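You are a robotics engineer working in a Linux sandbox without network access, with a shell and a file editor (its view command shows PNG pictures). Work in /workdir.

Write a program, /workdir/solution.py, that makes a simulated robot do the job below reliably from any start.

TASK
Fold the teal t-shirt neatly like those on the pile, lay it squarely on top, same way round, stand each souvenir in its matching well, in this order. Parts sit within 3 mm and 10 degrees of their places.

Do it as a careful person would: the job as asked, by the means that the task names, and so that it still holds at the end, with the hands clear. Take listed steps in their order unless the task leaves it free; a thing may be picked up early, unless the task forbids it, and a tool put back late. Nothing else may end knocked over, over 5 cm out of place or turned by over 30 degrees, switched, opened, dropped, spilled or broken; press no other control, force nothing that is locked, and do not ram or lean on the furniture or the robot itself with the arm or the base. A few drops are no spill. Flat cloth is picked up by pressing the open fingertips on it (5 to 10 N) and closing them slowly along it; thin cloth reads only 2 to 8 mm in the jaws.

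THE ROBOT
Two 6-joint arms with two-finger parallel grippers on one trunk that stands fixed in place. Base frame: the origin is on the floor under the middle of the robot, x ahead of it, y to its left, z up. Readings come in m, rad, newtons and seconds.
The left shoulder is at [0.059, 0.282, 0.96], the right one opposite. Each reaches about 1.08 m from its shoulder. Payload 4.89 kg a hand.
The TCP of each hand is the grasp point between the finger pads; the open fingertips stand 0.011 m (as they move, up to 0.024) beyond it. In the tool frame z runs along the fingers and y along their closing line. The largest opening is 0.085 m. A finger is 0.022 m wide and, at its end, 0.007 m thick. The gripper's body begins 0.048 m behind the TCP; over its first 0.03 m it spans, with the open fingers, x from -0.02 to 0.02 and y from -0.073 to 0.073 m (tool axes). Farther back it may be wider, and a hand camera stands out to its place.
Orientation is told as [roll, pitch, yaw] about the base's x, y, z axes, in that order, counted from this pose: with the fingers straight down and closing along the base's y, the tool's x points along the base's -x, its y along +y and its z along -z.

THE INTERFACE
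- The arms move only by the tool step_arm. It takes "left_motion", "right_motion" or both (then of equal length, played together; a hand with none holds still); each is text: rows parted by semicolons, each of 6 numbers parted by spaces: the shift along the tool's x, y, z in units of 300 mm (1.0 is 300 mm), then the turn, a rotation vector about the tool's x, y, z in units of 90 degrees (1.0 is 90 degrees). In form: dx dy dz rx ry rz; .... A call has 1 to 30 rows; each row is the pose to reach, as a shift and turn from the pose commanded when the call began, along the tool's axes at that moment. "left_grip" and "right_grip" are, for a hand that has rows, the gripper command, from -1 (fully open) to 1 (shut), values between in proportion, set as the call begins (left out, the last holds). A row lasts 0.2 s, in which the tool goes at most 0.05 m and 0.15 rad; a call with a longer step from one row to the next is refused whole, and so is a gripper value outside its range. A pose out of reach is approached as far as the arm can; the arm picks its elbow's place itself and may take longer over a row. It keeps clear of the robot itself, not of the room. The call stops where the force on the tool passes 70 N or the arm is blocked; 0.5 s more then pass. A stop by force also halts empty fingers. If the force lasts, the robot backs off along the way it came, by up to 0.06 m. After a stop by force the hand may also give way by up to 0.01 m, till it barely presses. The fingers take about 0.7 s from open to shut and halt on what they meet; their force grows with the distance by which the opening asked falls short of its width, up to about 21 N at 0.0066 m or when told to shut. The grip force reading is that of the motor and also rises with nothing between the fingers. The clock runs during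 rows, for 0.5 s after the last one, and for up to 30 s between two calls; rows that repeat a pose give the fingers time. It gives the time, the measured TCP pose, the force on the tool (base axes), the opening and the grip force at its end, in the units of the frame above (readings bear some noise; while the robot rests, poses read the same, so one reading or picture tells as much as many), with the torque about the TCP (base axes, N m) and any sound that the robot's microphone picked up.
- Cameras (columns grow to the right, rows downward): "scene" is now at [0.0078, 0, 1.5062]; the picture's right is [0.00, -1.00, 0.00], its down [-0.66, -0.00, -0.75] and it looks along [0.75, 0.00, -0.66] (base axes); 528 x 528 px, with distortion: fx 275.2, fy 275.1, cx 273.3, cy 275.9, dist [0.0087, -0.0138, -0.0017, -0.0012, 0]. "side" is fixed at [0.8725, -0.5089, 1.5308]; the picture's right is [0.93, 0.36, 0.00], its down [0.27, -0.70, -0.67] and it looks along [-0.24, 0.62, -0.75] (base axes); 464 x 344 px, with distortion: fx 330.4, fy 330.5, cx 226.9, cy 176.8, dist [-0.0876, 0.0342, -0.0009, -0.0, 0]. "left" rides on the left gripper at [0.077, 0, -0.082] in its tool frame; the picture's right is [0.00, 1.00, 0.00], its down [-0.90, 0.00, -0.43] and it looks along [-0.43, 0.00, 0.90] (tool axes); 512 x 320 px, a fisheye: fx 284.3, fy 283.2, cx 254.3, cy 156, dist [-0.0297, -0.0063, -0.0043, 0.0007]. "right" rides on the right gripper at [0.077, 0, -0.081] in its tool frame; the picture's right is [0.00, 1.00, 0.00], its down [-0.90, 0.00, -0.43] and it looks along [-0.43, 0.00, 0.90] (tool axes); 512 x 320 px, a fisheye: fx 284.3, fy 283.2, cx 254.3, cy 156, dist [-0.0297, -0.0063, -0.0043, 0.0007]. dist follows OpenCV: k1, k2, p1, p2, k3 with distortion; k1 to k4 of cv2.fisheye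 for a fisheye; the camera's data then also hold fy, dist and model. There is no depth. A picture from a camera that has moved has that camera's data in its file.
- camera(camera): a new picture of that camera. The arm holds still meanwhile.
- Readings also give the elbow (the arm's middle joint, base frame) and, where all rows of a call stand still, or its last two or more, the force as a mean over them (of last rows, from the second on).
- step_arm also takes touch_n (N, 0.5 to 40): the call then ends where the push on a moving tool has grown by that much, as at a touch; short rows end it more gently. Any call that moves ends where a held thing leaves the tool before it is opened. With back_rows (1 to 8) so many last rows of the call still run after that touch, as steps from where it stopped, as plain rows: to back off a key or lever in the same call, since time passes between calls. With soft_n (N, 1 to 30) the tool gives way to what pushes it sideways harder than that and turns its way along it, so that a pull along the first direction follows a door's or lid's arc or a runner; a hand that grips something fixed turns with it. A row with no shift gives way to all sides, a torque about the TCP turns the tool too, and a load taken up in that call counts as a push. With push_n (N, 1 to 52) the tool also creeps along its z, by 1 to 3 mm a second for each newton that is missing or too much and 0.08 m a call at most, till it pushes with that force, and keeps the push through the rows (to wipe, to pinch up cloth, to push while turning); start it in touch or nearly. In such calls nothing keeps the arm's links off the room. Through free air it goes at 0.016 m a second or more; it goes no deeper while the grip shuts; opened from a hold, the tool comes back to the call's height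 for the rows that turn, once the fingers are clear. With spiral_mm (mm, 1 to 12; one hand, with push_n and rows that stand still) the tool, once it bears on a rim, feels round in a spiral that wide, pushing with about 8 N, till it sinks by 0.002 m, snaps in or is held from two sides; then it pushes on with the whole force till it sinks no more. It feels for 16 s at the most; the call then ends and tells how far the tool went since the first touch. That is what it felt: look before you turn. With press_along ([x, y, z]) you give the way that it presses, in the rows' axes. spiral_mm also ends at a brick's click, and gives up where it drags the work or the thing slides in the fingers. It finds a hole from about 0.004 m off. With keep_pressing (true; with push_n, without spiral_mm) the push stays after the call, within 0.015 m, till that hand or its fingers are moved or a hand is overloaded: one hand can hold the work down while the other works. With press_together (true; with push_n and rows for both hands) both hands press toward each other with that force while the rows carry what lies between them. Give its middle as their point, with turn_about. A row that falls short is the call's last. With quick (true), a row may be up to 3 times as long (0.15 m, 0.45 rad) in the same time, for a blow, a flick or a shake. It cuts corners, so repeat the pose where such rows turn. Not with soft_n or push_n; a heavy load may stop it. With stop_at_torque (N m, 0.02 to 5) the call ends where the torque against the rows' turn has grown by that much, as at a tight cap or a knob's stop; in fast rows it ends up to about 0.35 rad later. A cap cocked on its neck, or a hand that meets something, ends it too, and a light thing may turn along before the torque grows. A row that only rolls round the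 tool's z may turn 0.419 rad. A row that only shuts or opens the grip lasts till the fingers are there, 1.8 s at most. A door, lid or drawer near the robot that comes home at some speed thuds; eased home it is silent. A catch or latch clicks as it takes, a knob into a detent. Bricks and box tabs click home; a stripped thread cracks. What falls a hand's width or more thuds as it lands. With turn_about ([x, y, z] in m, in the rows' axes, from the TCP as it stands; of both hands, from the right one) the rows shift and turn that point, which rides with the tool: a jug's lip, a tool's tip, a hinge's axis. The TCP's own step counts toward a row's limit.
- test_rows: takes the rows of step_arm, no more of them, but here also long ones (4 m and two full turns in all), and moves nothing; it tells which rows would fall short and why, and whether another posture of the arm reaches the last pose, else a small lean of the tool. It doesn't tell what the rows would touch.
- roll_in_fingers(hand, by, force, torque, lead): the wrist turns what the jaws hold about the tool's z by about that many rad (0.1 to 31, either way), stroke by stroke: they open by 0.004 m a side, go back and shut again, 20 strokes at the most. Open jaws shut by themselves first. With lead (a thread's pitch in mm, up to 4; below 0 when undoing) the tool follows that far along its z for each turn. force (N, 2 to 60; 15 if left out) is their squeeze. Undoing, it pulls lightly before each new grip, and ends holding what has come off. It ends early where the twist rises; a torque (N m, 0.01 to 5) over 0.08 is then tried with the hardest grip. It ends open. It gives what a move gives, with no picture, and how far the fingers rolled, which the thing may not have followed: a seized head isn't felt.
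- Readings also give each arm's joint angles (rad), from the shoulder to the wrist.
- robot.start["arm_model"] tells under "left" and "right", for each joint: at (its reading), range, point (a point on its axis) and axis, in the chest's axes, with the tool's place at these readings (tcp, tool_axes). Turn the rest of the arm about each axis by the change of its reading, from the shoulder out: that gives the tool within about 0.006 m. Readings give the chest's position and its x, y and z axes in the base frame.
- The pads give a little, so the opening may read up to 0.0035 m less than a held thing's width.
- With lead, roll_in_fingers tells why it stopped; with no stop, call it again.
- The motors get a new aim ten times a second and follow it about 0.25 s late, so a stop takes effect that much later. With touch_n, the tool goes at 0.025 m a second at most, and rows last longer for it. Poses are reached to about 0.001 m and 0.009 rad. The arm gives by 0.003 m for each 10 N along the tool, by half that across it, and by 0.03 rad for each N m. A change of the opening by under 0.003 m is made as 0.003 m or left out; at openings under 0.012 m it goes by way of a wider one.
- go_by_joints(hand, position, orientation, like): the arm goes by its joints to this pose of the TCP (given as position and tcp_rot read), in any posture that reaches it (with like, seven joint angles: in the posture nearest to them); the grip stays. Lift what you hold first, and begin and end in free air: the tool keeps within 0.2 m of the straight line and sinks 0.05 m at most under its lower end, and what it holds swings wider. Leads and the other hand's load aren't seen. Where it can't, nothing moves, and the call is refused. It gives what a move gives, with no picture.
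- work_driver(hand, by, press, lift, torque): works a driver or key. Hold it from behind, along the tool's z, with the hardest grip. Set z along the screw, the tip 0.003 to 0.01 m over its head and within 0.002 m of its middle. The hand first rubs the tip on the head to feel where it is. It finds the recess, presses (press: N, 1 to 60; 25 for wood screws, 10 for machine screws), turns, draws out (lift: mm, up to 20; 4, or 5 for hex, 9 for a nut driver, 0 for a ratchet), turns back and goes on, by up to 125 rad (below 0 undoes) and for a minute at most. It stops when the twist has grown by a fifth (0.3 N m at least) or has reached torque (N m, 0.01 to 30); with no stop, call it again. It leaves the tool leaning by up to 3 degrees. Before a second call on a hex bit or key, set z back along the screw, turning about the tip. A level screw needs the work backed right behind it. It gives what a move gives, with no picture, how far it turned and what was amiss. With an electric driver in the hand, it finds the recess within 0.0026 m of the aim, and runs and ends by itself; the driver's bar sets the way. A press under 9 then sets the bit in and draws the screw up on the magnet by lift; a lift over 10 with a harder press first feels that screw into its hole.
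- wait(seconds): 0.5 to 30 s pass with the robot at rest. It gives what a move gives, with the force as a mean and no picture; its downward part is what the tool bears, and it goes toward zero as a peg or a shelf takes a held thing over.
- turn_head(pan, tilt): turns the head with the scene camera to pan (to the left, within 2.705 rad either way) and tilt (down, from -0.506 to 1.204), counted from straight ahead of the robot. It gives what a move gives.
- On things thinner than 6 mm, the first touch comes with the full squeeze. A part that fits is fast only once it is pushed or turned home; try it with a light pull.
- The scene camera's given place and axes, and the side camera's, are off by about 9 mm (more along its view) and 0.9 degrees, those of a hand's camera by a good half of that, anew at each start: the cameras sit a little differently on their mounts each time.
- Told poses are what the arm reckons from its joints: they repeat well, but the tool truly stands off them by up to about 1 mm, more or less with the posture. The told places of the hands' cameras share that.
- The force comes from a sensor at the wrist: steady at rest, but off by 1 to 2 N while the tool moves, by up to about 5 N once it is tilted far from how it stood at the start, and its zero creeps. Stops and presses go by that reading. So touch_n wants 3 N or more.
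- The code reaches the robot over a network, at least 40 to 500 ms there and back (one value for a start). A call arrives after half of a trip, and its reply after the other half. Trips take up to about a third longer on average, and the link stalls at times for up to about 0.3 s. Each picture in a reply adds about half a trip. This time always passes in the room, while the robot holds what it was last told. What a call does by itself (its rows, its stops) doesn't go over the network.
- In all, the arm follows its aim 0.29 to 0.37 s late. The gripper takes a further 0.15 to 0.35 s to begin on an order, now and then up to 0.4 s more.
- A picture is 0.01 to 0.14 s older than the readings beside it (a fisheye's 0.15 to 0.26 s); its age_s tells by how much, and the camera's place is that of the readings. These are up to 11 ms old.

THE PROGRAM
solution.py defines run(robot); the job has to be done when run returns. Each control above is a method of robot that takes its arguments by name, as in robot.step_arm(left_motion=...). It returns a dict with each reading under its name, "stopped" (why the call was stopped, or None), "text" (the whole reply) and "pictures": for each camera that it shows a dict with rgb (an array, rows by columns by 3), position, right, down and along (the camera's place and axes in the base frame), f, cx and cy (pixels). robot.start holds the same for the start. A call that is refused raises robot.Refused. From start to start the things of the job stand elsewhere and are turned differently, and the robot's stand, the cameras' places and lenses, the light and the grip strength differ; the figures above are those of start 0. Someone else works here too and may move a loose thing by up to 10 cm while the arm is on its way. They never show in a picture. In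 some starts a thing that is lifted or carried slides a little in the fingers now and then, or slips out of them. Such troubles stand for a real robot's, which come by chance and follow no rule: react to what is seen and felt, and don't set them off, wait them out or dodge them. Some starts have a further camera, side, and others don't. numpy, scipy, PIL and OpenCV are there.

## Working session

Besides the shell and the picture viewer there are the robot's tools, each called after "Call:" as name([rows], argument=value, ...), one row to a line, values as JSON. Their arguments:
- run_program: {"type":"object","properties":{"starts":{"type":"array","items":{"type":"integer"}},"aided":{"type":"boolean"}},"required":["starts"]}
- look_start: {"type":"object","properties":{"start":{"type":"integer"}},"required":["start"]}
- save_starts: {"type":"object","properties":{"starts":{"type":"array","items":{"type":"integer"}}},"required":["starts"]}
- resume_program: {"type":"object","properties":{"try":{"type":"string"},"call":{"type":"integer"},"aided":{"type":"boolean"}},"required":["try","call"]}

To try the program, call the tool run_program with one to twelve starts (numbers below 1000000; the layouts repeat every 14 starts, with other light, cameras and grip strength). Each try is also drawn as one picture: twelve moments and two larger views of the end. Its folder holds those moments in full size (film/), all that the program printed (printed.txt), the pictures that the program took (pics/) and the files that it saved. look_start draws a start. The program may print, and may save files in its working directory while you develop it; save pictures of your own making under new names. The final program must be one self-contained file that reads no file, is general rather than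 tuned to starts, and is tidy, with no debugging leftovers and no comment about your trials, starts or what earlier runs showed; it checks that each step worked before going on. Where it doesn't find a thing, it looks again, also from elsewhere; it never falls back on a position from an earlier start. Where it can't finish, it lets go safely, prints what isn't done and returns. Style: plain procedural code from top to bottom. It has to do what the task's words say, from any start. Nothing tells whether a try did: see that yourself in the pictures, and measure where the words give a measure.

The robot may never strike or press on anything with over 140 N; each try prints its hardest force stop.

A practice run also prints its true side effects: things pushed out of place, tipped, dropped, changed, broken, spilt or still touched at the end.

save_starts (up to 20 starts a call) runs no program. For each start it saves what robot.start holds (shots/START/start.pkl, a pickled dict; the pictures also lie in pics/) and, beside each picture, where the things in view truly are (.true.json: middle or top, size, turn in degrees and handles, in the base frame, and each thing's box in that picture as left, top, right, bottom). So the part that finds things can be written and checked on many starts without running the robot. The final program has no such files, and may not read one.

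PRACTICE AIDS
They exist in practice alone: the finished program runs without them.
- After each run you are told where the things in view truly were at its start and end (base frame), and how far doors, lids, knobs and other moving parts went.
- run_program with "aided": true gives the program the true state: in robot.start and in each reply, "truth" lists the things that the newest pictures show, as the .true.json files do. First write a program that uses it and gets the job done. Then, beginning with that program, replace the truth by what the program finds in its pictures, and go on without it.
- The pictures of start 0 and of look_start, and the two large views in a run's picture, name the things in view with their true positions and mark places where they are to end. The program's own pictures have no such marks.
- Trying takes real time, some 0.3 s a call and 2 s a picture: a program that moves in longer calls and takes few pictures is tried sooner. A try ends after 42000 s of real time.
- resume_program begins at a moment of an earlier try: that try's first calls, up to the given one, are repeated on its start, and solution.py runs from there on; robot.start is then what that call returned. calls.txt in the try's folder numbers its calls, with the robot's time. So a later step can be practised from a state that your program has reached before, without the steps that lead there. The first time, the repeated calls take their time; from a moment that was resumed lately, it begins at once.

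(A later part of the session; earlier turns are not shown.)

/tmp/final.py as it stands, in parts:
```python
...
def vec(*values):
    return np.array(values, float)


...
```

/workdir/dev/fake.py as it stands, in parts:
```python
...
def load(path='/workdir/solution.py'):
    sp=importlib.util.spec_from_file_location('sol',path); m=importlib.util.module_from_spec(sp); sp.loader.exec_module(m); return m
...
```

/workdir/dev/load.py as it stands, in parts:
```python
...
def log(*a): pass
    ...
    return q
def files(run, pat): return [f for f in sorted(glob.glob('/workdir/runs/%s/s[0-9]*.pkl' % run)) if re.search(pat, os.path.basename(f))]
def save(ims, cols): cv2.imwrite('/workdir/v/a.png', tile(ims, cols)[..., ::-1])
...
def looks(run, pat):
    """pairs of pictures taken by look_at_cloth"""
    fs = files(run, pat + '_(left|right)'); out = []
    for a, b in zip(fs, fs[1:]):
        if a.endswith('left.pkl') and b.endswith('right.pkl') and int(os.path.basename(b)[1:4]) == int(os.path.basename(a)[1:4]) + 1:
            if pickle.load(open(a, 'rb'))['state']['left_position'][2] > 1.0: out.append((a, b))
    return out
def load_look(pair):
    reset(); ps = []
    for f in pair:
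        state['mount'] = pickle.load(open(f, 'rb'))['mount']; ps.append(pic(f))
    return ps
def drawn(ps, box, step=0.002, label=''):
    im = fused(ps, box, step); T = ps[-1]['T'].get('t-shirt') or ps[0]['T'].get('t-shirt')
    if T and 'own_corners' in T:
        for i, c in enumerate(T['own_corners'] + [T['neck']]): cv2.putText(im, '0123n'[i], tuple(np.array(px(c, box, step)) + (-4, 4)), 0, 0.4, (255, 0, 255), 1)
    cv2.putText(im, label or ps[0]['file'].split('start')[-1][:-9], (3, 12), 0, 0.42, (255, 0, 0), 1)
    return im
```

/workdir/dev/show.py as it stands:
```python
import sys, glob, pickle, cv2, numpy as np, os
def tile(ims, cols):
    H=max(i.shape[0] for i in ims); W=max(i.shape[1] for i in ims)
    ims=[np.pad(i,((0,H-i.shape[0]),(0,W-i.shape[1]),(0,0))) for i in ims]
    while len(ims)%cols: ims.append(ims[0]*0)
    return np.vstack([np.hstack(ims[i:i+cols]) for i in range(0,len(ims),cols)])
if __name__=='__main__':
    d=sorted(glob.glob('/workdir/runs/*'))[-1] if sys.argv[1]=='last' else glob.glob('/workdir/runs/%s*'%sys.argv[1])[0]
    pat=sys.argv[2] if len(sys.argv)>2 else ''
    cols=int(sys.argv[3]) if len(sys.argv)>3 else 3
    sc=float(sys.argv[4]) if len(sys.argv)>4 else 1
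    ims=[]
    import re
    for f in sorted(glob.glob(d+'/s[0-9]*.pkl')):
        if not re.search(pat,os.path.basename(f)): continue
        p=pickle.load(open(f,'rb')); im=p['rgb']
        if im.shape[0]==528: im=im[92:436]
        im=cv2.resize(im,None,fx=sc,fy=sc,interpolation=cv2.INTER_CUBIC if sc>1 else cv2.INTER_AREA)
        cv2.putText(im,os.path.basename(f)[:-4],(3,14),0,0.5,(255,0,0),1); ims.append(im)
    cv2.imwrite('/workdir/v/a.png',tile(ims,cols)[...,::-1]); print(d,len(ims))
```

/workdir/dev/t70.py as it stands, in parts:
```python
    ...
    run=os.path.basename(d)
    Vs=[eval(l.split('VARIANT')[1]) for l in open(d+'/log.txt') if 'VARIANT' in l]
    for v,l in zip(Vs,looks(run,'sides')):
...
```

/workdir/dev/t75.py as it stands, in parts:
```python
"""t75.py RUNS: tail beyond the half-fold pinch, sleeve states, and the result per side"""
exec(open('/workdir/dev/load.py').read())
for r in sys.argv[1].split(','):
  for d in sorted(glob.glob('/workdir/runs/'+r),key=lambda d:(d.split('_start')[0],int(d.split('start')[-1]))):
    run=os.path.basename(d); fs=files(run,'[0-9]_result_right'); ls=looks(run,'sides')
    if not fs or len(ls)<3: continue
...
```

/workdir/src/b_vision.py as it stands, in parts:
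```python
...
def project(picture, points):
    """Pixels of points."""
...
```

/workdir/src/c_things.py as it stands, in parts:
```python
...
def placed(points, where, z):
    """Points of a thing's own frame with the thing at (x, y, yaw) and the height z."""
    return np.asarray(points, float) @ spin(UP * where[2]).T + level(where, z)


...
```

Call:
run_program(starts=[169,183,197,211,225,239,159,160,163,167,168,177], aided=true)

```text
start 169: the program ran to its end; ended at 412 s after 214 calls; force stops 0; side effects: od pile was pushed out of place; picture: runs/038_start169/film.png
truly, at the start (base frame, m): teal t-shirt middle [0.861, -0.228, 0.766], its own corners (two of the hem, then the upper outer ends) [[0.818, -0.27, 0.746], [0.825, -0.217, 0.742], [0.882, -0.255, 0.741], [0.804, -0.094, 0.747]], the middle of its top edge [0.883, -0.177, 0.742], 20% lying open; souvenir stand middle [0.885, 0.235, 0.747], turned -54.0 degrees; white souvenir pawn middle [0.821, 0.095, 0.762], turned 174.0 degrees; yellow souvenir cube middle [0.729, 0.234, 0.752], turned 75.0 degrees; red souvenir house middle [1.028, -0.001, 0.758], turned 112.0 degrees; purple souvenir tower middle [0.764, -0.145, 0.767], turned 67.0 degrees; orange souvenir vase middle [0.749, -0.033, 0.763], turned 11.0 degrees
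truly, at the end (base frame, m): teal t-shirt middle [0.799, -0.263, 0.796], its own corners (two of the hem, then the upper outer ends) [[0.876, -0.202, 0.793], [0.893, -0.269, 0.796], [0.868, -0.259, 0.792], [0.849, -0.222, 0.805]], the middle of its top edge [0.911, -0.212, 0.783], 28% lying open; souvenir stand middle [0.931, 0.354, 0.747], turned -54.0 degrees; white souvenir pawn middle [0.763, 0.403, 0.762], turned 173.0 degrees; yellow souvenir cube middle [0.703, 0.343, 0.752], turned 75.0 degrees; red souvenir house middle [0.703, 0.403, 0.758], turned 150.0 degrees; purple souvenir tower middle [0.734, 0.464, 0.767], turned 63.0 degrees; orange souvenir vase middle [0.778, 0.344, 0.763], turned 10.0 degrees; folded teal t-shirt middle [0.814, -0.258, 0.771], turned -67.0 degrees; folded teal t-shirt middle [0.825, -0.255, 0.75], turned -70.0 degrees
0.088 True

start 183: the program ran to its end; ended at 387 s after 219 calls; force stops 0; side effects: od pile was pushed out of place; picture: runs/038_start183/film.png
truly, at the start (base frame, m): teal t-shirt middle [0.861, -0.228, 0.766], its own corners (two of the hem, then the upper outer ends) [[0.818, -0.27, 0.746], [0.825, -0.217, 0.742], [0.882, -0.255, 0.741], [0.804, -0.094, 0.747]], the middle of its top edge [0.883, -0.177, 0.742], 20% lying open; souvenir stand middle [0.885, 0.235, 0.747], turned -54.0 degrees; white souvenir pawn middle [0.821, 0.095, 0.762], turned 174.0 degrees; yellow souvenir cube middle [0.729, 0.234, 0.752], turned 75.0 degrees; red souvenir house middle [1.028, -0.001, 0.758], turned 112.0 degrees; purple souvenir tower middle [0.764, -0.145, 0.767], turned 67.0 degrees; orange souvenir vase middle [0.749, -0.033, 0.763], turned 11.0 degrees
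truly, at the end (base frame, m): teal t-shirt middle [0.825, -0.232, 0.794], its own corners (two of the hem, then the upper outer ends) [[0.909, -0.142, 0.791], [0.951, -0.244, 0.787], [0.879, -0.24, 0.791], [0.89, -0.2, 0.791]], the middle of its top edge [0.941, -0.206, 0.784], 29% lying open; souvenir stand middle [0.929, 0.357, 0.747], turned -54.0 degrees; white souvenir pawn middle [0.763, 0.407, 0.762], turned 174.0 degrees; yellow souvenir cube middle [0.702, 0.344, 0.752], turned 74.0 degrees; red souvenir house middle [0.704, 0.404, 0.758], turned 150.0 degrees; purple souvenir tower middle [0.718, 0.465, 0.767], turned 80.0 degrees; orange souvenir vase middle [0.778, 0.345, 0.763], turned 11.0 degrees; folded teal t-shirt middle [0.831, -0.232, 0.771], turned -74.0 degrees; folded teal t-shirt middle [0.843, -0.221, 0.75], turned -76.0 degrees
0.098 True

start 197: the program ran to its end; ended at 391 s after 217 calls; force stops 0; side effects: od pile was pushed out of place; picture: runs/038_start197/film.png
truly, at the start (base frame, m): teal t-shirt middle [0.861, -0.228, 0.766], its own corners (two of the hem, then the upper outer ends) [[0.818, -0.27, 0.746], [0.825, -0.217, 0.742], [0.882, -0.255, 0.741], [0.804, -0.094, 0.747]], the middle of its top edge [0.883, -0.177, 0.742], 20% lying open; souvenir stand middle [0.885, 0.235, 0.747], turned -54.0 degrees; white souvenir pawn middle [0.821, 0.095, 0.762], turned 174.0 degrees; yellow souvenir cube middle [0.729, 0.234, 0.752], turned 75.0 degrees; red souvenir house middle [1.028, -0.001, 0.758], turned 112.0 degrees; purple souvenir tower middle [0.764, -0.145, 0.767], turned 67.0 degrees; orange souvenir vase middle [0.749, -0.033, 0.763], turned 11.0 degrees; folded teal t-shirt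 middle [0.832, -0.612, 0.771], turned -103.0 degrees; folded teal t-shirt middle [0.839, -0.626, 0.75], turned -106.0 degrees
truly, at the end (base frame, m): teal t-shirt middle [0.821, -0.227, 0.796], its own corners (two of the hem, then the upper outer ends) [[0.887, -0.192, 0.792], [0.915, -0.251, 0.785], [0.878, -0.214, 0.792], [0.892, -0.178, 0.8]], the middle of its top edge [0.957, -0.202, 0.772], 29% lying open; souvenir stand middle [0.93, 0.355, 0.747], turned -54.0 degrees; white souvenir pawn middle [0.767, 0.405, 0.762], turned 174.0 degrees; yellow souvenir cube middle [0.706, 0.343, 0.752], turned 74.0 degrees; red souvenir house middle [0.707, 0.405, 0.758], turned 155.0 degrees; purple souvenir tower middle [0.707, 0.465, 0.767], turned 74.0 degrees; orange souvenir vase middle [0.782, 0.345, 0.763], turned 11.0 degrees; folded teal t-shirt middle [0.829, -0.225, 0.771], turned -73.0 degrees; folded teal t-shirt middle [0.841, -0.219, 0.75], turned -76.0 degrees
0.098 True

start 211: the program ran to its end; ended at 399 s after 229 calls; force stops 0; side effects: od pile was pushed out of place; picture: runs/038_start211/film.png
truly, at the start (base frame, m): teal t-shirt middle [0.861, -0.228, 0.766], its own corners (two of the hem, then the upper outer ends) [[0.818, -0.27, 0.746], [0.825, -0.217, 0.742], [0.882, -0.255, 0.741], [0.804, -0.094, 0.747]], the middle of its top edge [0.883, -0.177, 0.742], 20% lying open; souvenir stand middle [0.885, 0.235, 0.747], turned -54.0 degrees; white souvenir pawn middle [0.821, 0.095, 0.762], turned 174.0 degrees; yellow souvenir cube middle [0.729, 0.234, 0.752], turned 75.0 degrees; red souvenir house middle [1.028, -0.001, 0.758], turned 112.0 degrees; purple souvenir tower middle [0.764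, -0.145, 0.767], turned 67.0 degrees; orange souvenir vase middle [0.749, -0.033, 0.763], turned 11.0 degrees; folded teal t-shirt middle [0.832, -0.612, 0.771], turned -103.0 degrees
truly, at the end (base frame, m): teal t-shirt middle [0.797, -0.268, 0.798], its own corners (two of the hem, then the upper outer ends) [[0.844, -0.266, 0.796], [0.877, -0.301, 0.788], [0.849, -0.234, 0.804], [0.879, -0.216, 0.79]], the middle of its top edge [0.929, -0.218, 0.782], 29% lying open; souvenir stand middle [0.93, 0.353, 0.747], turned -54.0 degrees; white souvenir pawn middle [0.766, 0.402, 0.762], turned 174.0 degrees; yellow souvenir cube middle [0.707, 0.343, 0.752], turned 74.0 degrees; red souvenir house middle [0.706, 0.404, 0.758], turned 151.0 degrees; purple souvenir tower middle [0.722, 0.463, 0.767], turned 66.0 degrees; orange souvenir vase middle [0.781, 0.342, 0.763], turned 11.0 degrees; folded teal t-shirt middle [0.815, -0.263, 0.771], turned -71.0 degrees; folded teal t-shirt middle [0.827, -0.265, 0.75], turned -73.0 degrees
0.098 False

start 225: the program ran to its end; ended at 365 s after 217 calls; force stops 0; side effects: od pile was pushed out of place; picture: runs/038_start225/film.png
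truly, at the start (base frame, m): teal t-shirt middle [0.861, -0.228, 0.766], its own corners (two of the hem, then the upper outer ends) [[0.818, -0.27, 0.746], [0.825, -0.217, 0.742], [0.882, -0.255, 0.741], [0.804, -0.094, 0.747]], the middle of its top edge [0.883, -0.177, 0.742], 20% lying open; souvenir stand middle [0.885, 0.235, 0.747], turned -54.0 degrees; white souvenir pawn middle [0.821, 0.095, 0.762], turned 174.0 degrees; yellow souvenir cube middle [0.729, 0.234, 0.752], turned 75.0 degrees; red souvenir house middle [1.028, -0.001, 0.758], turned 112.0 degrees; purple souvenir tower middle [0.764, -0.145, 0.767], turned 67.0 degrees; orange souvenir vase middle [0.749, -0.033, 0.763], turned 11.0 degrees
truly, at the end (base frame, m): teal t-shirt middle [0.804, -0.244, 0.795], its own corners (two of the hem, then the upper outer ends) [[0.897, -0.183, 0.793], [0.923, -0.258, 0.785], [0.832, -0.21, 0.805], [0.864, -0.217, 0.794]], the middle of its top edge [0.917, -0.216, 0.789], 27% lying open; souvenir stand middle [0.93, 0.355, 0.747], turned -54.0 degrees; white souvenir pawn middle [0.766, 0.403, 0.762], turned 174.0 degrees; yellow souvenir cube middle [0.706, 0.345, 0.752], turned 75.0 degrees; red souvenir house middle [0.707, 0.406, 0.758], turned 151.0 degrees; purple souvenir tower middle [0.722, 0.464, 0.767], turned 71.0 degrees; orange souvenir vase middle [0.781, 0.344, 0.763], turned 12.0 degrees; folded teal t-shirt middle [0.816, -0.244, 0.771], turned -73.0 degrees; folded teal t-shirt middle [0.828, -0.237, 0.75], turned -76.0 degrees
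0.088 True

start 239: the program ran to its end; ended at 400 s after 220 calls; force stops 0; side effects: od pile was pushed out of place; picture: runs/038_start239/film.png
truly, at the start (base frame, m): teal t-shirt middle [0.861, -0.228, 0.766], its own corners (two of the hem, then the upper outer ends) [[0.818, -0.27, 0.746], [0.825, -0.217, 0.742], [0.882, -0.255, 0.741], [0.804, -0.094, 0.747]], the middle of its top edge [0.883, -0.177, 0.742], 20% lying open; souvenir stand middle [0.885, 0.235, 0.747], turned -54.0 degrees; white souvenir pawn middle [0.821, 0.095, 0.762], turned 174.0 degrees; yellow souvenir cube middle [0.729, 0.234, 0.752], turned 75.0 degrees; red souvenir house middle [1.028, -0.001, 0.758], turned 112.0 degrees; purple souvenir tower middle [0.764, -0.145, 0.767], turned 67.0 degrees; orange souvenir vase middle [0.749, -0.033, 0.763], turned 11.0 degrees
truly, at the end (base frame, m): teal t-shirt middle [0.821, -0.233, 0.796], its own corners (two of the hem, then the upper outer ends) [[0.901, -0.191, 0.79], [0.925, -0.257, 0.786], [0.869, -0.222, 0.799], [0.888, -0.197, 0.796]], the middle of its top edge [0.951, -0.219, 0.783], 28% lying open; souvenir stand middle [0.931, 0.353, 0.747], turned -54.0 degrees; white souvenir pawn middle [0.764, 0.403, 0.762], turned 174.0 degrees; yellow souvenir cube middle [0.703, 0.343, 0.752], turned 75.0 degrees; red souvenir house middle [0.704, 0.405, 0.758], turned 149.0 degrees; purple souvenir tower middle [0.72, 0.465, 0.767], turned 64.0 degrees; orange souvenir vase middle [0.779, 0.343, 0.763], turned 12.0 degrees; folded teal t-shirt middle [0.841, -0.231, 0.771], turned -79.0 degrees; folded teal t-shirt middle [0.854, -0.225, 0.75], turned -82.0 degrees
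0.088 True

start 159: the program ran to its end; ended at 399 s after 230 calls; force stops 0; side effects: od pile was pushed out of place; picture: runs/038_start159/film.png
truly, at the start (base frame, m): teal t-shirt middle [0.836, -0.254, 0.766], its own corners (two of the hem, then the upper outer ends) [[0.779, -0.273, 0.746], [0.809, -0.228, 0.742], [0.843, -0.288, 0.741], [0.846, -0.109, 0.747]], the middle of its top edge [0.879, -0.219, 0.742], 21% lying open; souvenir stand middle [0.927, 0.188, 0.747], turned -145.0 degrees; white souvenir pawn middle [0.689, 0.013, 0.762], turned -130.0 degrees; yellow souvenir cube middle [0.709, 0.223, 0.752], turned 115.0 degrees; red souvenir house middle [0.786, 0.151, 0.758], turned -64.0 degrees; purple souvenir tower middle [0.72, 0.13, 0.767], turned -17.0 degrees; orange souvenir vase middle [0.65, 0.092, 0.763], turned 89.0 degrees
truly, at the end (base frame, m): teal t-shirt middle [0.742, -0.307, 0.798], its own corners (two of the hem, then the upper outer ends) [[0.818, -0.233, 0.784], [0.858, -0.327, 0.79], [0.802, -0.293, 0.797], [0.806, -0.278, 0.797]], the middle of its top edge [0.853, -0.274, 0.785], 26% lying open; souvenir stand middle [0.932, 0.357, 0.747], turned -145.0 degrees; white souvenir pawn middle [0.764, 0.389, 0.762], turned -130.0 degrees; yellow souvenir cube middle [0.703, 0.374, 0.752], turned 118.0 degrees; red souvenir house middle [0.659, 0.345, 0.758], turned -63.0 degrees; purple souvenir tower middle [0.658, 0.42, 0.767], turned 179.0 degrees; orange souvenir vase middle [0.748, 0.33, 0.763], turned 74.0 degrees; folded teal t-shirt middle [0.747, -0.297, 0.771], turned -67.0 degrees; folded teal t-shirt middle [0.763, -0.299, 0.75], turned -71.0 degrees
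0.088 True

start 160: the program ran to its end; ended at 321 s after 192 calls; force stops 0; side effects: od pile was pushed out of place; picture: runs/038_start160/film.png
truly, at the start (base frame, m): teal t-shirt middle [0.754, -0.257, 0.766], its own corners (two of the hem, then the upper outer ends) [[0.713, -0.301, 0.746], [0.719, -0.247, 0.742], [0.777, -0.284, 0.741], [0.695, -0.124, 0.747]], the middle of its top edge [0.776, -0.206, 0.742], 20% lying open; souvenir stand middle [0.897, 0.117, 0.747], turned 65.0 degrees; white souvenir pawn middle [0.736, 0.244, 0.762], turned -51.0 degrees; yellow souvenir cube middle [0.808, 0.228, 0.752], turned 91.0 degrees; red souvenir house middle [0.641, 0.013, 0.758], turned -78.0 degrees; purple souvenir tower middle [0.657, 0.287, 0.767], turned -132.0 degrees; orange souvenir vase middle [0.642, 0.14, 0.763], turned 129.0 degrees
truly, at the end (base frame, m): teal t-shirt middle [0.807, -0.285, 0.796], its own corners (two of the hem, then the upper outer ends) [[0.88, -0.166, 0.781], [0.915, -0.249, 0.79], [0.87, -0.261, 0.798], [0.853, -0.236, 0.79]], the middle of its top edge [0.903, -0.221, 0.793], 27% lying open; souvenir stand middle [0.928, 0.354, 0.747], turned 65.0 degrees; white souvenir pawn middle [0.73, 0.404, 0.762], turned -51.0 degrees; yellow souvenir cube middle [0.656, 0.404, 0.752], turned 90.0 degrees; red souvenir house middle [0.668, 0.344, 0.758], turned -77.0 degrees; purple souvenir tower middle [0.655, 0.465, 0.767], turned -120.0 degrees; orange souvenir vase middle [0.73, 0.343, 0.763], turned 129.0 degrees; folded teal t-shirt middle [0.812, -0.28, 0.771], turned -54.0 degrees; folded teal t-shirt middle [0.824, -0.283, 0.75], turned -57.0 degrees
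0.098 True

start 163: the program ran to its end; ended at 313 s after 179 calls; force stops 0; side effects: od pile was pushed out of place; picture: runs/038_start163/film.png
truly, at the start (base frame, m): teal t-shirt middle [0.826, -0.127, 0.766], its own corners (two of the hem, then the upper outer ends) [[0.766, -0.125, 0.746], [0.81, -0.094, 0.742], [0.821, -0.162, 0.741], [0.886, 0.006, 0.747]], the middle of its top edge [0.879, -0.109, 0.742], 20% lying open; souvenir stand middle [0.845, 0.183, 0.747], turned -108.0 degrees; white souvenir pawn middle [0.733, 0.337, 0.762], turned -16.0 degrees; yellow souvenir cube middle [0.638, 0.005, 0.752], turned -35.0 degrees; red souvenir house middle [0.721, 0.276, 0.758], turned -120.0 degrees; purple souvenir tower middle [0.63, 0.242, 0.767], turned 35.0 degrees; orange souvenir vase middle [0.826, 0.339, 0.763], turned -170.0 degrees; folded teal t-shirt middle [0.854, -0.488, 0.771], turned -58.0 degrees; folded teal t-shirt middle [0.866, -0.489, 0.75], turned -60.0 degrees
truly, at the end (base frame, m): teal t-shirt middle [0.723, -0.303, 0.8], its own corners (two of the hem, then the upper outer ends) [[0.776, -0.212, 0.796], [0.817, -0.334, 0.8], [0.788, -0.264, 0.794], [0.778, -0.261, 0.803]], the middle of its top edge [0.819, -0.237, 0.783], 27% lying open; souvenir stand middle [0.928, 0.356, 0.747], turned -108.0 degrees; white souvenir pawn middle [0.733, 0.337, 0.762], turned -16.0 degrees; yellow souvenir cube middle [0.657, 0.344, 0.752], turned -35.0 degrees; red souvenir house middle [0.656, 0.464, 0.758], turned -119.0 degrees; purple souvenir tower middle [0.671, 0.403, 0.767], turned 31.0 degrees; orange souvenir vase middle [0.73, 0.402, 0.763], turned -170.0 degrees; folded teal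 t-shirt middle [0.728, -0.29, 0.771], turned -56.0 degrees; folded teal t-shirt middle [0.739, -0.289, 0.75], turned -58.0 degrees
0.088 True

start 167: the program ran to its end; ended at 376 s after 197 calls; force stops 0; side effects: od pile was pushed out of place; picture: runs/038_start167/film.png
truly, at the start (base frame, m): teal t-shirt middle [0.72, -0.195, 0.766], its own corners (two of the hem, then the upper outer ends) [[0.668, -0.224, 0.746], [0.689, -0.175, 0.742], [0.734, -0.228, 0.741], [0.703, -0.05, 0.747]], the middle of its top edge [0.756, -0.153, 0.742], 20% lying open; souvenir stand middle [0.918, 0.205, 0.747], turned 13.0 degrees; white souvenir pawn middle [0.794, 0.245, 0.762], turned 153.0 degrees; yellow souvenir cube middle [0.721, 0.106, 0.752], turned 10.0 degrees; red souvenir house middle [0.714, 0.003, 0.758], turned -34.0 degrees; purple souvenir tower middle [0.788, 0.05, 0.767], turned -107.0 degrees; orange souvenir vase middle [0.707, 0.22, 0.763], turned 45.0 degrees
truly, at the end (base frame, m): teal t-shirt middle [0.813, -0.28, 0.795], its own corners (two of the hem, then the upper outer ends) [[0.896, -0.184, 0.802], [0.966, -0.276, 0.78], [0.855, -0.256, 0.798], [0.856, -0.236, 0.795]], the middle of its top edge [0.908, -0.215, 0.798], 28% lying open; souvenir stand middle [0.93, 0.355, 0.747], turned 13.0 degrees; white souvenir pawn middle [0.73, 0.403, 0.762], turned 152.0 degrees; yellow souvenir cube middle [0.655, 0.344, 0.752], turned 10.0 degrees; red souvenir house middle [0.654, 0.463, 0.758], turned -32.0 degrees; purple souvenir tower middle [0.655, 0.404, 0.767], turned -105.0 degrees; orange souvenir vase middle [0.73, 0.343, 0.763], turned 45.0 degrees; folded teal t-shirt middle [0.813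, -0.274, 0.771], turned -55.0 degrees; folded teal t-shirt middle [0.825, -0.279, 0.75], turned -57.0 degrees
0.098 True

start 168: the program ran to its end; ended at 323 s after 182 calls; force stops 0; side effects: od pile was pushed out of place; picture: runs/038_start168/film.png
truly, at the start (base frame, m): teal t-shirt middle [0.744, -0.255, 0.766], its own corners (two of the hem, then the upper outer ends) [[0.692, -0.284, 0.746], [0.713, -0.235, 0.742], [0.758, -0.288, 0.741], [0.727, -0.11, 0.747]], the middle of its top edge [0.78, -0.213, 0.742], 20% lying open; souvenir stand middle [0.896, 0.136, 0.747], turned -163.0 degrees; white souvenir pawn middle [0.691, 0.142, 0.762], turned -91.0 degrees; yellow souvenir cube middle [0.836, 0.264, 0.752], turned 6.0 degrees; red souvenir house middle [0.809, 0.013, 0.758], turned -1.0 degrees; purple souvenir tower middle [0.677, 0.294, 0.767], turned 101.0 degrees; orange souvenir vase middle [0.708, -0.007, 0.763], turned 61.0 degrees
truly, at the end (base frame, m): teal t-shirt middle [0.816, -0.28, 0.795], its own corners (two of the hem, then the upper outer ends) [[0.927, -0.22, 0.792], [0.932, -0.27, 0.79], [0.869, -0.256, 0.811], [0.863, -0.259, 0.799]], the middle of its top edge [0.917, -0.244, 0.795], 28% lying open; souvenir stand middle [0.929, 0.356, 0.747], turned -163.0 degrees; white souvenir pawn middle [0.733, 0.419, 0.762], turned -91.0 degrees; yellow souvenir cube middle [0.718, 0.36, 0.752], turned 3.0 degrees; red souvenir house middle [0.658, 0.347, 0.758], turned 3.0 degrees; purple souvenir tower middle [0.677, 0.294, 0.767], turned 101.0 degrees; orange souvenir vase middle [0.778, 0.345, 0.763], turned 62.0 degrees; folded teal t-shirt middle [0.82, -0.273, 0.771], turned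 -69.0 degrees; folded teal t-shirt middle [0.83, -0.271, 0.75], turned -71.0 degrees
0.098 True

start 177: the program ran to its end; ended at 356 s after 196 calls; force stops 0; side effects: od pile was pushed out of place; picture: runs/038_start177/film.png
truly, at the start (base frame, m): teal t-shirt middle [0.826, -0.127, 0.766], its own corners (two of the hem, then the upper outer ends) [[0.766, -0.125, 0.746], [0.81, -0.094, 0.742], [0.821, -0.162, 0.741], [0.886, 0.006, 0.747]], the middle of its top edge [0.879, -0.109, 0.742], 20% lying open; souvenir stand middle [0.845, 0.183, 0.747], turned -108.0 degrees; white souvenir pawn middle [0.733, 0.337, 0.762], turned -16.0 degrees; yellow souvenir cube middle [0.638, 0.005, 0.752], turned -35.0 degrees; red souvenir house middle [0.721, 0.276, 0.758], turned -120.0 degrees; purple souvenir tower middle [0.63, 0.242, 0.767], turned 35.0 degrees; orange souvenir vase middle [0.826, 0.339, 0.763], turned -170.0 degrees
truly, at the end (base frame, m): teal t-shirt middle [0.726, -0.3, 0.798], its own corners (two of the hem, then the upper outer ends) [[0.784, -0.199, 0.789], [0.824, -0.295, 0.79], [0.776, -0.264, 0.787], [0.769, -0.236, 0.797]], the middle of its top edge [0.829, -0.23, 0.783], 28% lying open; souvenir stand middle [0.929, 0.355, 0.747], turned -108.0 degrees; white souvenir pawn middle [0.733, 0.337, 0.762], turned -16.0 degrees; yellow souvenir cube middle [0.655, 0.344, 0.752], turned -35.0 degrees; red souvenir house middle [0.716, 0.449, 0.758], turned -118.0 degrees; purple souvenir tower middle [0.656, 0.448, 0.767], turned 34.0 degrees; orange souvenir vase middle [0.715, 0.388, 0.763], turned -170.0 degrees; folded teal t-shirt middle [0.726, -0.289, 0.771], turned -56.0 degrees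; folded teal t-shirt middle [0.737, -0.288, 0.75], turned -58.0 degrees
0.098 True
```

```bash
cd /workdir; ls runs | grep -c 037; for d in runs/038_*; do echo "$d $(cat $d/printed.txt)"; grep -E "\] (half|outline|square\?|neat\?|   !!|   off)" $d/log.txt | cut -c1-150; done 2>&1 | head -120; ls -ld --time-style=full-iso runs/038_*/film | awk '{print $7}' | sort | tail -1
cat > dev/t76.py <<'EOF'
"""t76.py RUNS: top views on the pile before and after the pats"""
exec(open('/workdir/dev/load.py').read())
ims=[]
for d in sorted(glob.glob('/workdir/runs/'+sys.argv[1]),key=lambda d:int(d.split('start')[-1])):
    run=os.path.basename(d); fs=files(run,'[0-9]_result_right')
    if not fs: continue
    w=vec(*eval([l for l in open(d+'/log.txt') if '] pile [' in l][-1].split('pile ')[1]))
    for k,f in enumerate([fs[0],fs[-1]]):
        p=load_look([f])[0]; step=0.0012
        a,b=np.mgrid[0.17:-0.16:-step,0.16:-0.16:-step]
        uv=project(p,placed(np.stack([a,b,0*a],-1),w,0.794)).astype(np.float32)
        im=np.clip(cv2.remap(p['rgb'],uv[...,0],uv[...,1],cv2.INTER_CUBIC)*1.35,0,255).astype(np.uint8)
        P=lambda x,y:(int((0.16-y)/step),int((0.17-x)/step))
        cv2.rectangle(im,P(0.122,0.1075),P(-0.122,-0.1075),(255,255,255),1); cv2.rectangle(im,P(0.137,0.1225),P(-0.137,-0.1225),(255,0,0),1)
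        cv2.putText(im,run[9:]+(' laid' if k==0 else ' %d pats %s'%(len(fs)-1,open(d+'/printed.txt').read()[:5])),(3,12),0,0.45,(255,0,0),1); ims.append(im)
save(ims,6)
EOF
python3 dev/t76.py '038_*'
```

```text
0
runs/038_start159 0.088 True
[22.8|32]    !! False stopped in row 4 (left hand): the force on the tool changed by as much as was asked; the c []
[38.9|50]    !! False stopped in row 4 (left hand): the force on the tool changed by as much as was asked; the c []
[55.5|68]    !! False stopped in row 4 (left hand): the force on the tool changed by as much as was asked; the c []
[73.0|89]    !! False stopped in row 4 (left hand): the force on the tool changed by as much as was asked; the c []
[86.3|104]    !! False stopped in row 8 (left hand): the held thing left the tool; the commanded pose is now the  []
[103.4|126]    !! False stopped in row 4 (left hand): the force on the tool changed by as much as was asked; the c []
[122.0|148]    !! False stopped in row 4 (left hand): the force on the tool changed by as much as was asked; the c []
[153.6|335]    off right 0.0051 0.0044 [-0.1, 1.0, 9.7]
[246.2|2317]    off right 0.0054 0.0024 [-0.8, 1.5, 7.9]
[284.4|3165] half [0.5961, -0.0272, 0.0] [0.9993, -0.0367, 0.0] length 0.4763 0.4763 0.4191 -0.0378 0.1167 [[0.37, -0.47, -0.8], [0.35, 0.44, -0.83]]
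[294.9|3508]    off left 0.0053 0.0047 [-0.4, -2.4, 8.3]
[294.9|3508]    off right 0.0057 0.0133 [-0.3, 2.0, 8.0]
[302.9|3728] half [0.5961, -0.0272, 0.0] [0.9993, -0.0367, 0.0] length 0.4763 0.4546 0.4191 -0.0231 0.123 [[0.37, -0.47, -0.8], [0.37, 0.47, -0.8]]
[307.2|3770]    off right 0.0051 0.0044 [-0.1, 0.5, 8.4]
[313.3|4051]    off left 0.0053 0.0134 [-0.3, -2.1, 7.8]
[313.3|4051]    off right 0.0066 0.0092 [-0.8, 3.8, 9.9]
[323.3|4391] neat? 0.1935 0.2214 0.2261 0.8857
[337.6|4408]    off right 0.0063 0.0113 [0.6, -4.5, 9.7]
[367.6|4607]    off left 0.0079 0.0056 [-0.8, 0.8, 14.6]
[367.6|4607]    off right 0.0083 0.0072 [1.5, -0.5, 15.2]
[387.5|5148] outline [-0.1244, -0.1207, 0.0] [0.1187, 0.1045, 0.0]
[398.2|5192] outline [-0.125, -0.1118, 0.0] [0.1198, 0.1112, 0.0]
[398.2|5193] square? [0.003, 0.0043] -0.0485 0.0065 731
runs/038_start160 0.098 True
[23.4|29]    !! False stopped in row 4 (left hand): the force on the tool changed by as much as was asked; the c []
[40.8|50]    !! False stopped in row 4 (left hand): the force on the tool changed by as much as was asked; the c []
[56.8|70]    !! False stopped in row 4 (left hand): the force on the tool changed by as much as was asked; the c []
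[72.2|88]    !! False stopped in row 4 (left hand): the force on the tool changed by as much as was asked; the c []
[88.4|109]    !! False stopped in row 4 (left hand): the force on the tool changed by as much as was asked; the c []
[121.3|376]    off right 0.0053 0.0046 [-0.3, -0.4, 10.2]
[152.6|1025]    off right 0.005 0.003 [0.2, -1.8, 8.6]
[213.0|2468]    off left 0.0054 0.0067 [0.4, -0.8, 6.6]
[214.9|2536]    off left 0.0057 0.0143 [1.8, -1.0, 8.0]
[248.3|3329] half [0.6085, 0.0022, 0.0] [0.9981, -0.0623, 0.0] length 0.4573 0.4573 0.4073 -0.0775 0.0731 [[0.39, -0.49, -0.78], [0.32, 0.43, -0.85]]
[258.8|3713]    off left 0.0061 0.0094 [0.1, -2.3, 8.3]
[269.3|4182] neat? 0.184 0.22 0.21 0.8986
[285.7|4206]    off right 0.0073 0.0115 [0.1, -6.8, 13.9]
[286.6|4208]    !! False stopped in row 1 (right hand): the held thing left the tool; the commanded pose is now the []
[295.7|4276]    off left 0.0055 0.0049 [-1.1, 0.3, 10.3]
[298.4|4396]    off left 0.0096 0.0071 [-1.4, 2.3, 17.8]
[298.4|4396]    off right 0.0083 0.0085 [-1.3, 0.6, 14.6]
[299.5|4440]    off left 0.0096 0.0071 [-1.5, 2.7, 17.7]
[299.5|4440]    off right 0.0083 0.0085 [-1.2, 0.5, 14.7]
[300.6|4486]    off left 0.0096 0.0071 [-1.4, 2.6, 17.6]
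[300.6|4486]    off right 0.0083 0.0085 [-1.4, 0.8, 14.6]
[320.8|5021] outline [-0.1216, -0.1049, 0.0] [0.1216, 0.1124, 0.0]
[320.8|5022] square? [-0.0004, 0.0049] -0.048 -0.0007 796
runs/038_start163 0.088 True
[23.8|29]    !! False stopped in row 4 (left hand): the force on the tool changed by as much as was asked; the c []
[39.9|48]    !! False stopped in row 4 (left hand): the force on the tool changed by as much as was asked; the c []
[56.0|68]    !! False stopped in row 4 (left hand): the force on the tool changed by as much as was asked; the c []
[72.0|87]    !! False stopped in row 4 (left hand): the force on the tool changed by as much as was asked; the c []
[106.7|384]    off right 0.0057 0.007 [-0.6, 0.7, 9.4]
[234.0|3287] half [0.6036, 0.0, 0.0] [1.0, -0.0002, 0.0] length 0.4464 0.4464 0.4114 -0.0619 0.0701 [[0.35, -0.44, -0.83], [0.37, 0.47, -0.8]]
[238.5|3379]    off right 0.0067 0.0077 [-1.1, -1.7, 11.0]
[239.6|3431]    off left 0.0051 0.0041 [-0.2, 0.1, 7.0]
[239.6|3431]    off right 0.0057 0.0077 [-0.9, -1.3, 10.1]
[245.8|3749]    off left 0.0068 0.0094 [-1.2, -3.0, 8.6]
[245.8|3749]    off right 0.0061 0.0057 [-0.6, 0.8, 9.5]
[256.3|4196] neat? 0.1888 0.2288 0.2352 0.8473
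[290.4|4555]    off left 0.0087 0.0074 [0.0, -0.2, 16.2]
[290.4|4555]    off right 0.0068 0.0073 [-2.9, -0.3, 10.4]
[312.5|5121] outline [-0.1262, -0.1175, 0.0] [0.1162, 0.1106, 0.0]
[312.5|5122] square? [0.0042, 0.01] -0.0444 -0.0117 794
runs/038_start167 0.098 True
[27.0|33]    !! False stopped in row 4 (left hand): the force on the tool changed by as much as was asked; the c []
[44.2|52]    !! False stopped in row 4 (left hand): the force on the tool changed by as much as was asked; the c []
[61.7|73]    !! False stopped in row 4 (left hand): the force on the tool changed by as much as was asked; the c []
[81.2|96]    !! False stopped in row 4 (left hand): the force on the tool changed by as much as was asked; the c []
[101.2|121]    !! False stopped in row 4 (left hand): the force on the tool changed by as much as was asked; the c []
[267.0|3039]    off right 0.0053 0.0121 [1.1, 1.0, 8.9]
[280.5|3342] half [0.5864, 0.0104, 0.0] [0.9917, -0.1285, 0.0] length 0.4757 0.4757 0.4321 -0.0524 0.1116 [[0.41, -0.52, -0.75], [0.32, 0.43, -0.85]]
[293.4|3749]    off left 0.0059 0.0092 [-1.7, -1.8, 8.7]
[293.4|3749]    off right 0.0054 0.0075 [-1.4, 2.9, 10.8]
[304.9|4198] neat? 0.196 0.2169 0.2267 0.8793
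[323.2|4224]    off right 0.0081 0.0106 [1.9, -7.8, 17.4]
[337.2|4403]    off left 0.0084 0.0037 [-1.9, 0.7, 14.6]
[337.2|4403]    off right 0.0083 0.0055 [-0.6, 0.9, 16.2]
[338.5|4457]    off left 0.0084 0.0037 [-1.9, 0.6, 14.6]
[338.5|4457]    off right 0.0083 0.0055 [-0.6, 0.9, 16.6]
[339.8|4516]    off left 0.0084 0.0037 [-1.9, 0.7, 14.6]
[339.8|4516]    off right 0.0083 0.0055 [-0.7, 0.8, 16.4]
[362.9|5112] outline [-0.1155, -0.1198, 0.0] [0.1249, 0.113, 0.0]
[374.1|5155] outline [-0.1155, -0.1181, 0.0] [0.1257, 0.1128, 0.0]
[374.1|5157] square? [0.0037, 0.0106] -0.0503 -0.0042 768
runs/038_start168 0.098 True
[27.7|38]    !! False stopped in row 4 (left hand): the force on the tool changed by as much as was asked; the c []
[43.6|57]    !! False stopped in row 4 (left hand): the force on the tool changed by as much as was asked; the c []
[61.5|77]    !! False stopped in row 4 (left hand): the force on the tool changed by as much as was asked; the c []
[78.5|96]    !! False stopped in row 4 (left hand): the force on the tool changed by as much as was asked; the c []
[110.7|281]    off right 0.0056 0.0114 [-1.8, -0.8, 12.0]
[211.6|2588]    off left 0.005 0.0109 [0.7, -0.9, 6.8]
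[249.3|3513] half [0.6028, -0.0072, 0.0] [0.999, -0.0445, 0.0] length 0.4553 0.4553 0.4126 -0.0508 0.1015 [[0.37, -0.47, -0.8], [0.35, 0.45, -0.83]]
[260.0|3849]    off left 0.0062 0.0091 [-1.5, -4.0, 8.2]
[270.8|4273] neat? 0.19 0.2206 0.231 0.8612
[298.4|4354]    off left 0.0056 0.0078 [-1.2, 0.0, 10.7]
[298.4|4354]    off right 0.0051 0.0039 [-1.4, -0.7, 11.3]
[301.6|4492]    off left 0.0093 0.0071 [-2.0, -0.5, 17.6]
[301.6|4492]    off right 0.0088 0.0088 [-1.0, -0.8, 17.2]
[322.1|5036] outline [-0.1214, -0.1155, 0.0] [0.1175, 0.1127, 0.0]
[322.1|5037] square? [-0.0006, 0.008] -0.0494 -0.0004 788
runs/038_start169 0.088 True
[29.6|38]    !! False stopped in row 4 (right hand): the force on the tool changed by as much as was asked; the  []
[50.6|60]    !! False stopped in row 4 (left hand): the force on the tool changed by as much as was asked; the c []
[70.0|82]    !! False stopped in row 4 (left hand): the force on the tool changed by as much as was asked; the c []
[89.0|104]    !! False stopped in row 4 (left hand): the force on the tool changed by as much as was asked; the c []
[109.5|127]    !! False stopped in row 4 (left hand): the force on the tool changed by as much as was asked; the c []
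[130.3|193]    !! False stopped in row 4 (left hand): the force on the tool changed by as much as was asked; the c []
[165.7|490]    off right 0.0064 0.0112 [2.0, 0.0, 10.5]
[293.6|3311]    off right 0.0056 0.0135 [1.2, 0.3, 7.8]
[306.7|3629] half [0.6362, 0.0129, 0.0] [0.9973, -0.0732, 0.0] length 0.46 0.46 0.3798 -0.0678 0.1046 [[0.37, -0.47, -0.8], [0.32, 0.42, -0.85]]
[318.1|3988]    off left 0.0054 0.0092 [-1.7, -2.3, 7.9]
[318.1|3988]    off right 0.0061 0.0098 [-0.9, 3.1, 9.1]
[326.6|4262] half [0.6362, 0.0129, 0.0] [0.9973, -0.0732, 0.0] length 0.46 0.4098 0.3798 -0.0533 0.1079 [[0.35, -0.44, -0.83], [0.34, 0.45, -0.83]]
[331.8|4297]    off right 0.0051 0.0055 [0.0, 0.9, 6.6]
[338.0|4508]    off left 0.0058 0.0078 [-1.8, -1.6, 8.3]
[338.0|4508]    off right 0.0066 0.0038 [-0.7, 2.3, 8.1]
[339.3|4554]    off left 0.0058 0.0078 [-1.8, -1.9, 8.2]
[339.3|4554]    off right 0.0066 0.0038 [-0.8, 2.4, 8.1]
23:05:51.535262175
```

View /workdir/v/a.png

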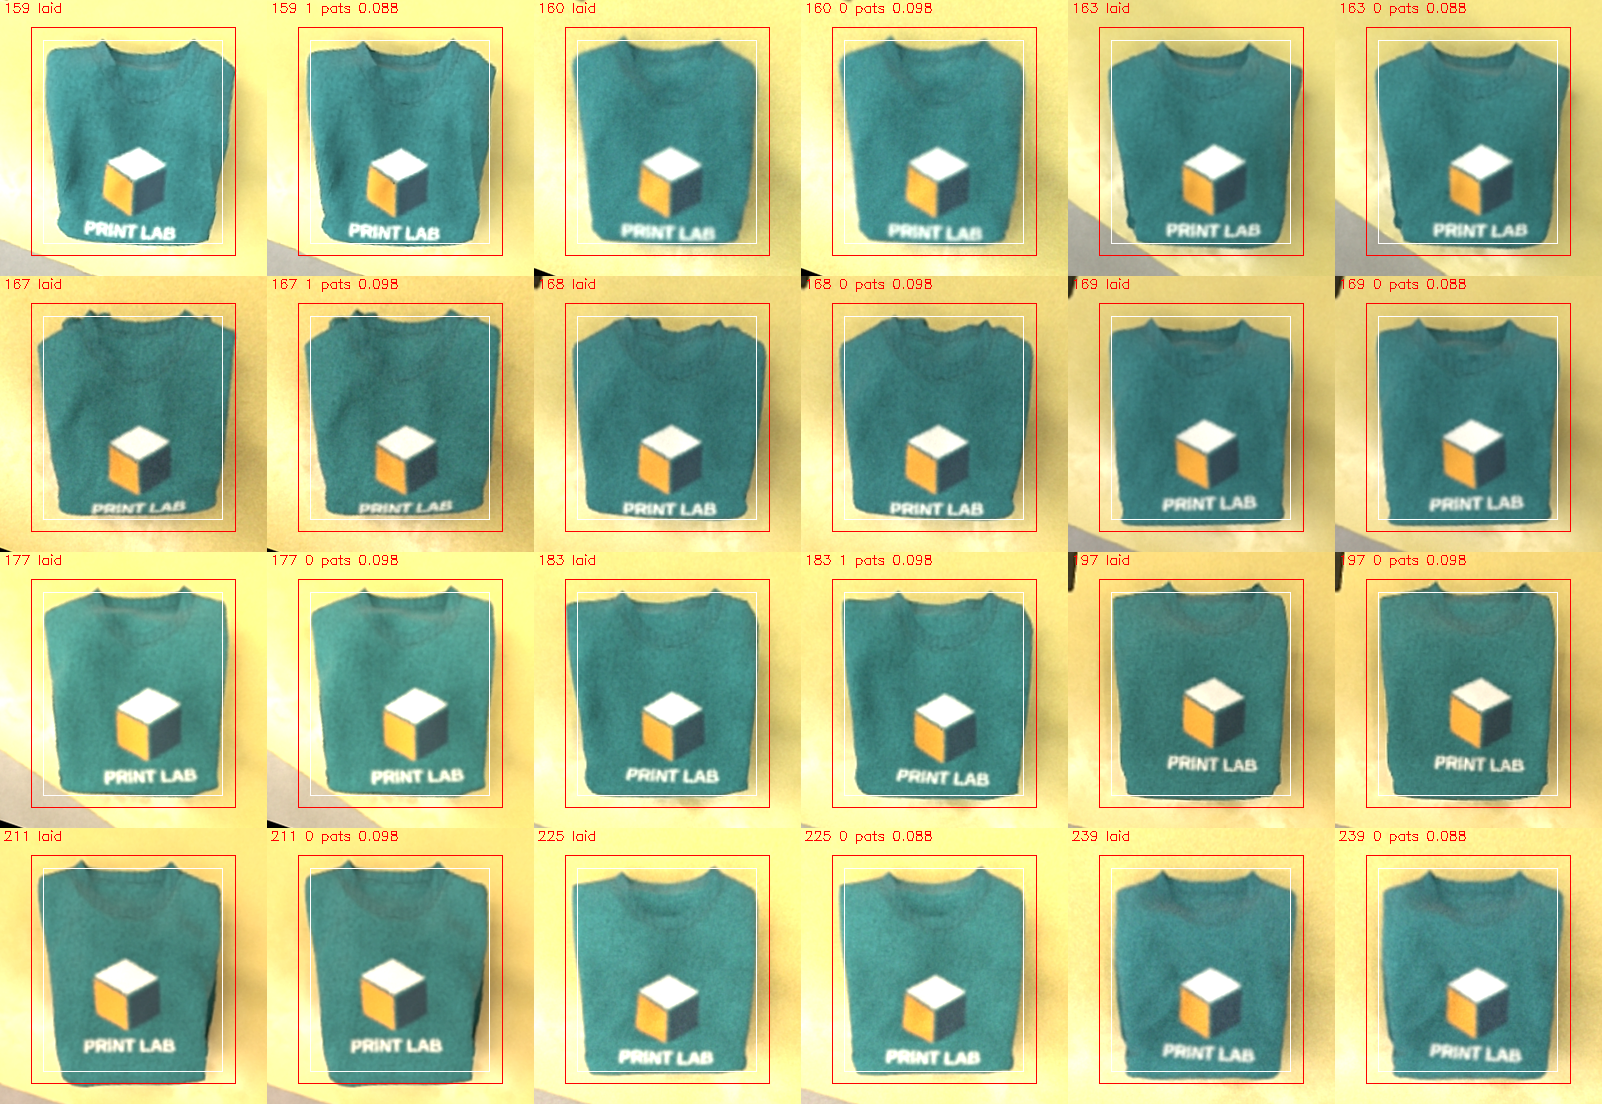

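```bash
cd /workdir; for d in runs/038_*; do echo "$d"; grep -E "\] (half|outline|neat\?|packet)" $d/log.txt | sed -E 's/^\[[^]]*\] //; s/\[\[.*//; s/^half \[[^]]*\] \[[^]]*\]//' | cut -c1-110; done 2>&1 | tr '\n' '|' | sed 's/runs/\n/g' | cut -c1-420
cat > dev/t77.py <<'EOF'
exec(open('/workdir/dev/load.py').read())
ims=[]; box=(0.56,1.14,-0.17,0.13)
for n in sys.argv[1].split(','):
    run='038_start'+n
    for pair in looks(run,'sides')[-1:]+looks(run,'half')[:2]: ims.append(drawn(load_look(pair),box,0.0012))
save(ims,6)
EOF
python3 dev/t77.py 169,183,197,211,225,239
```

```text
/038_start159| length 0.4763 0.4763 0.4191 -0.0378 0.1167 | length 0.4763 0.4546 0.4191 -0.0231 0.123 |neat? 0.1935 0.2214 0.2261 0.8857|packet [0.8056, -0.022, 0.0] 0.035 0.1935 neck [-0.2198, -0.0018, 0.0]|outline [-0.1244, -0.1207, 0.0] [0.1187, 0.1045, 0.0]|outline [-0.125, -0.1118, 0.0] [0.1198, 0.1112, 0.0]|
/038_start160| length 0.4573 0.4573 0.4073 -0.0775 0.0731 |neat? 0.184 0.22 0.21 0.8986|packet [0.822, -0.004, 0.0] -0.0007 0.184 neck [-0.2173, 0.0019, 0.0]|outline [-0.1216, -0.1049, 0.0] [0.1216, 0.1124, 0.0]|
/038_start163| length 0.4464 0.4464 0.4114 -0.0619 0.0701 |neat? 0.1888 0.2288 0.2352 0.8473|packet [0.8259, 0.0092, 0.0] 0.0968 0.1888 neck [-0.2233, -0.0018, 0.0]|outline [-0.1262, -0.1175, 0.0] [0.1162, 0.1106, 0.0]|
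/038_start167| length 0.4757 0.4757 0.4321 -0.0524 0.1116 |neat? 0.196 0.2169 0.2267 0.8793|packet [0.7986, 0.0048, 0.0] 0.0236 0.196 neck [-0.2126, 0.0127, 0.0]|outline [-0.1155, -0.1198, 0.0] [0.1249, 0.113, 0.0]|outline [-0.1155, -0.1181, 0.0] [0.1257, 0.1128, 0.0]|
/038_start168| length 0.4553 0.4553 0.4126 -0.0508 0.1015 |neat? 0.19 0.2206 0.231 0.8612|packet [0.8124, -0.0159, 0.0] -0.0443 0.19 neck [-0.2149, 0.0093, 0.0]|outline [-0.1214, -0.1155, 0.0] [0.1175, 0.1127, 0.0]|
/038_start169| length 0.46 0.46 0.3798 -0.0678 0.1046 | length 0.46 0.4098 0.3798 -0.0533 0.1079 |neat? 0.2 0.235 0.2203 0.9006|packet [0.8358, -0.003, 0.0] -0.0535 0.2 neck [-0.2321, 0.0019, 0.0]|outline [-0.1284, -0.1069, 0.0] [0.1141, 0.1087, 0.0]|
/038_start177| length 0.4641 0.4641 0.4114 -0.0578 0.0982 | length 0.4641 0.4519 0.4114 -0.0458 0.1003 |neat? 0.1914 0.2342 0.2241 0.8592|packet [0.8157, -0.0021, 0.0] 0.1265 0.1914 neck [-0.2275, 0.0104, 0.0]|outline [-0.1224, -0.1109, 0.0] [0.1255, 0.1064, 0.0]|
/038_start183| length 0.4591 0.4591 0.3971 -0.0458 0.1265 | length 0.4591 0.4322 0.3971 -0.0428 0.1233 |neat? 0.1953 0.2313 0.2227 0.8809|packet [0.8323, 0.0296, 0.0] 0.0578 0.1953 neck [-0.2276, 0.0172, 0.0]|outline [-0.1226, -0.1064, 0.0] [0.1226, 0.1209, 0.0]|outline [-0.1259, -0.1155, 0.0] [0.1183, 0.1091, 0.0]|
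/038_start197| length 0.4737 0.4737 0.392 -0.0563 0.1121 | length 0.4737 0.4158 0.3878 -0.0449 0.1165 |neat? 0.1866 0.2364 0.2148 0.8781|packet [0.8305, 0.0258, 0.0] 0.0414 0.1866 neck [-0.2286, 0.0101, 0.0]|outline [-0.1267, -0.1023, 0.0] [0.1293, 0.1053, 0.0]|
/038_start211| length 0.4553 0.4553 0.3597 -0.0112 0.1372 | length 0.4553 0.3818 0.3538 -0.0074 0.1428 |neat? 0.1767 0.2574 0.217 0.8485|packet [0.8552, -0.0251, 0.0] -0.1053 0.1767 neck [-0.2498, 0.0131, 0.0]|outline [-0.1387, -0.1036, 0.0] [0.1275, 0.1129, 0.0]|
/038_start225| length 0.4708 0.4708 0.3903 -0.0604 0.1079 | length 0.4708 0.4143 0.3863 -0.0548 0.1141 |neat? 0.1984 0.2249 0.2178 0.9274|packet [0.8308, 0.0116, 0.0] 0.0193 0.1984 neck [-0.2248, 0.0105, 0.0]|outline [-0.1248, -0.1057, 0.0] [0.1198, 0.1132, 0.0]|
/038_start239| length 0.4759 0.4759 0.3928 -0.0536 0.119 | length 0.4759 0.4094 0.3814 -0.0493 0.1224 |neat? 0.1948 0.233 0.2223 0.8758|packet [0.8272, 0.0247, 0.0] 0.0954 0.1948 neck [-0.2238, 0.0269, 0.0]|outline [-0.1302, -0.1116, 0.0] [0.1145, 0.1027, 0.0]|
```

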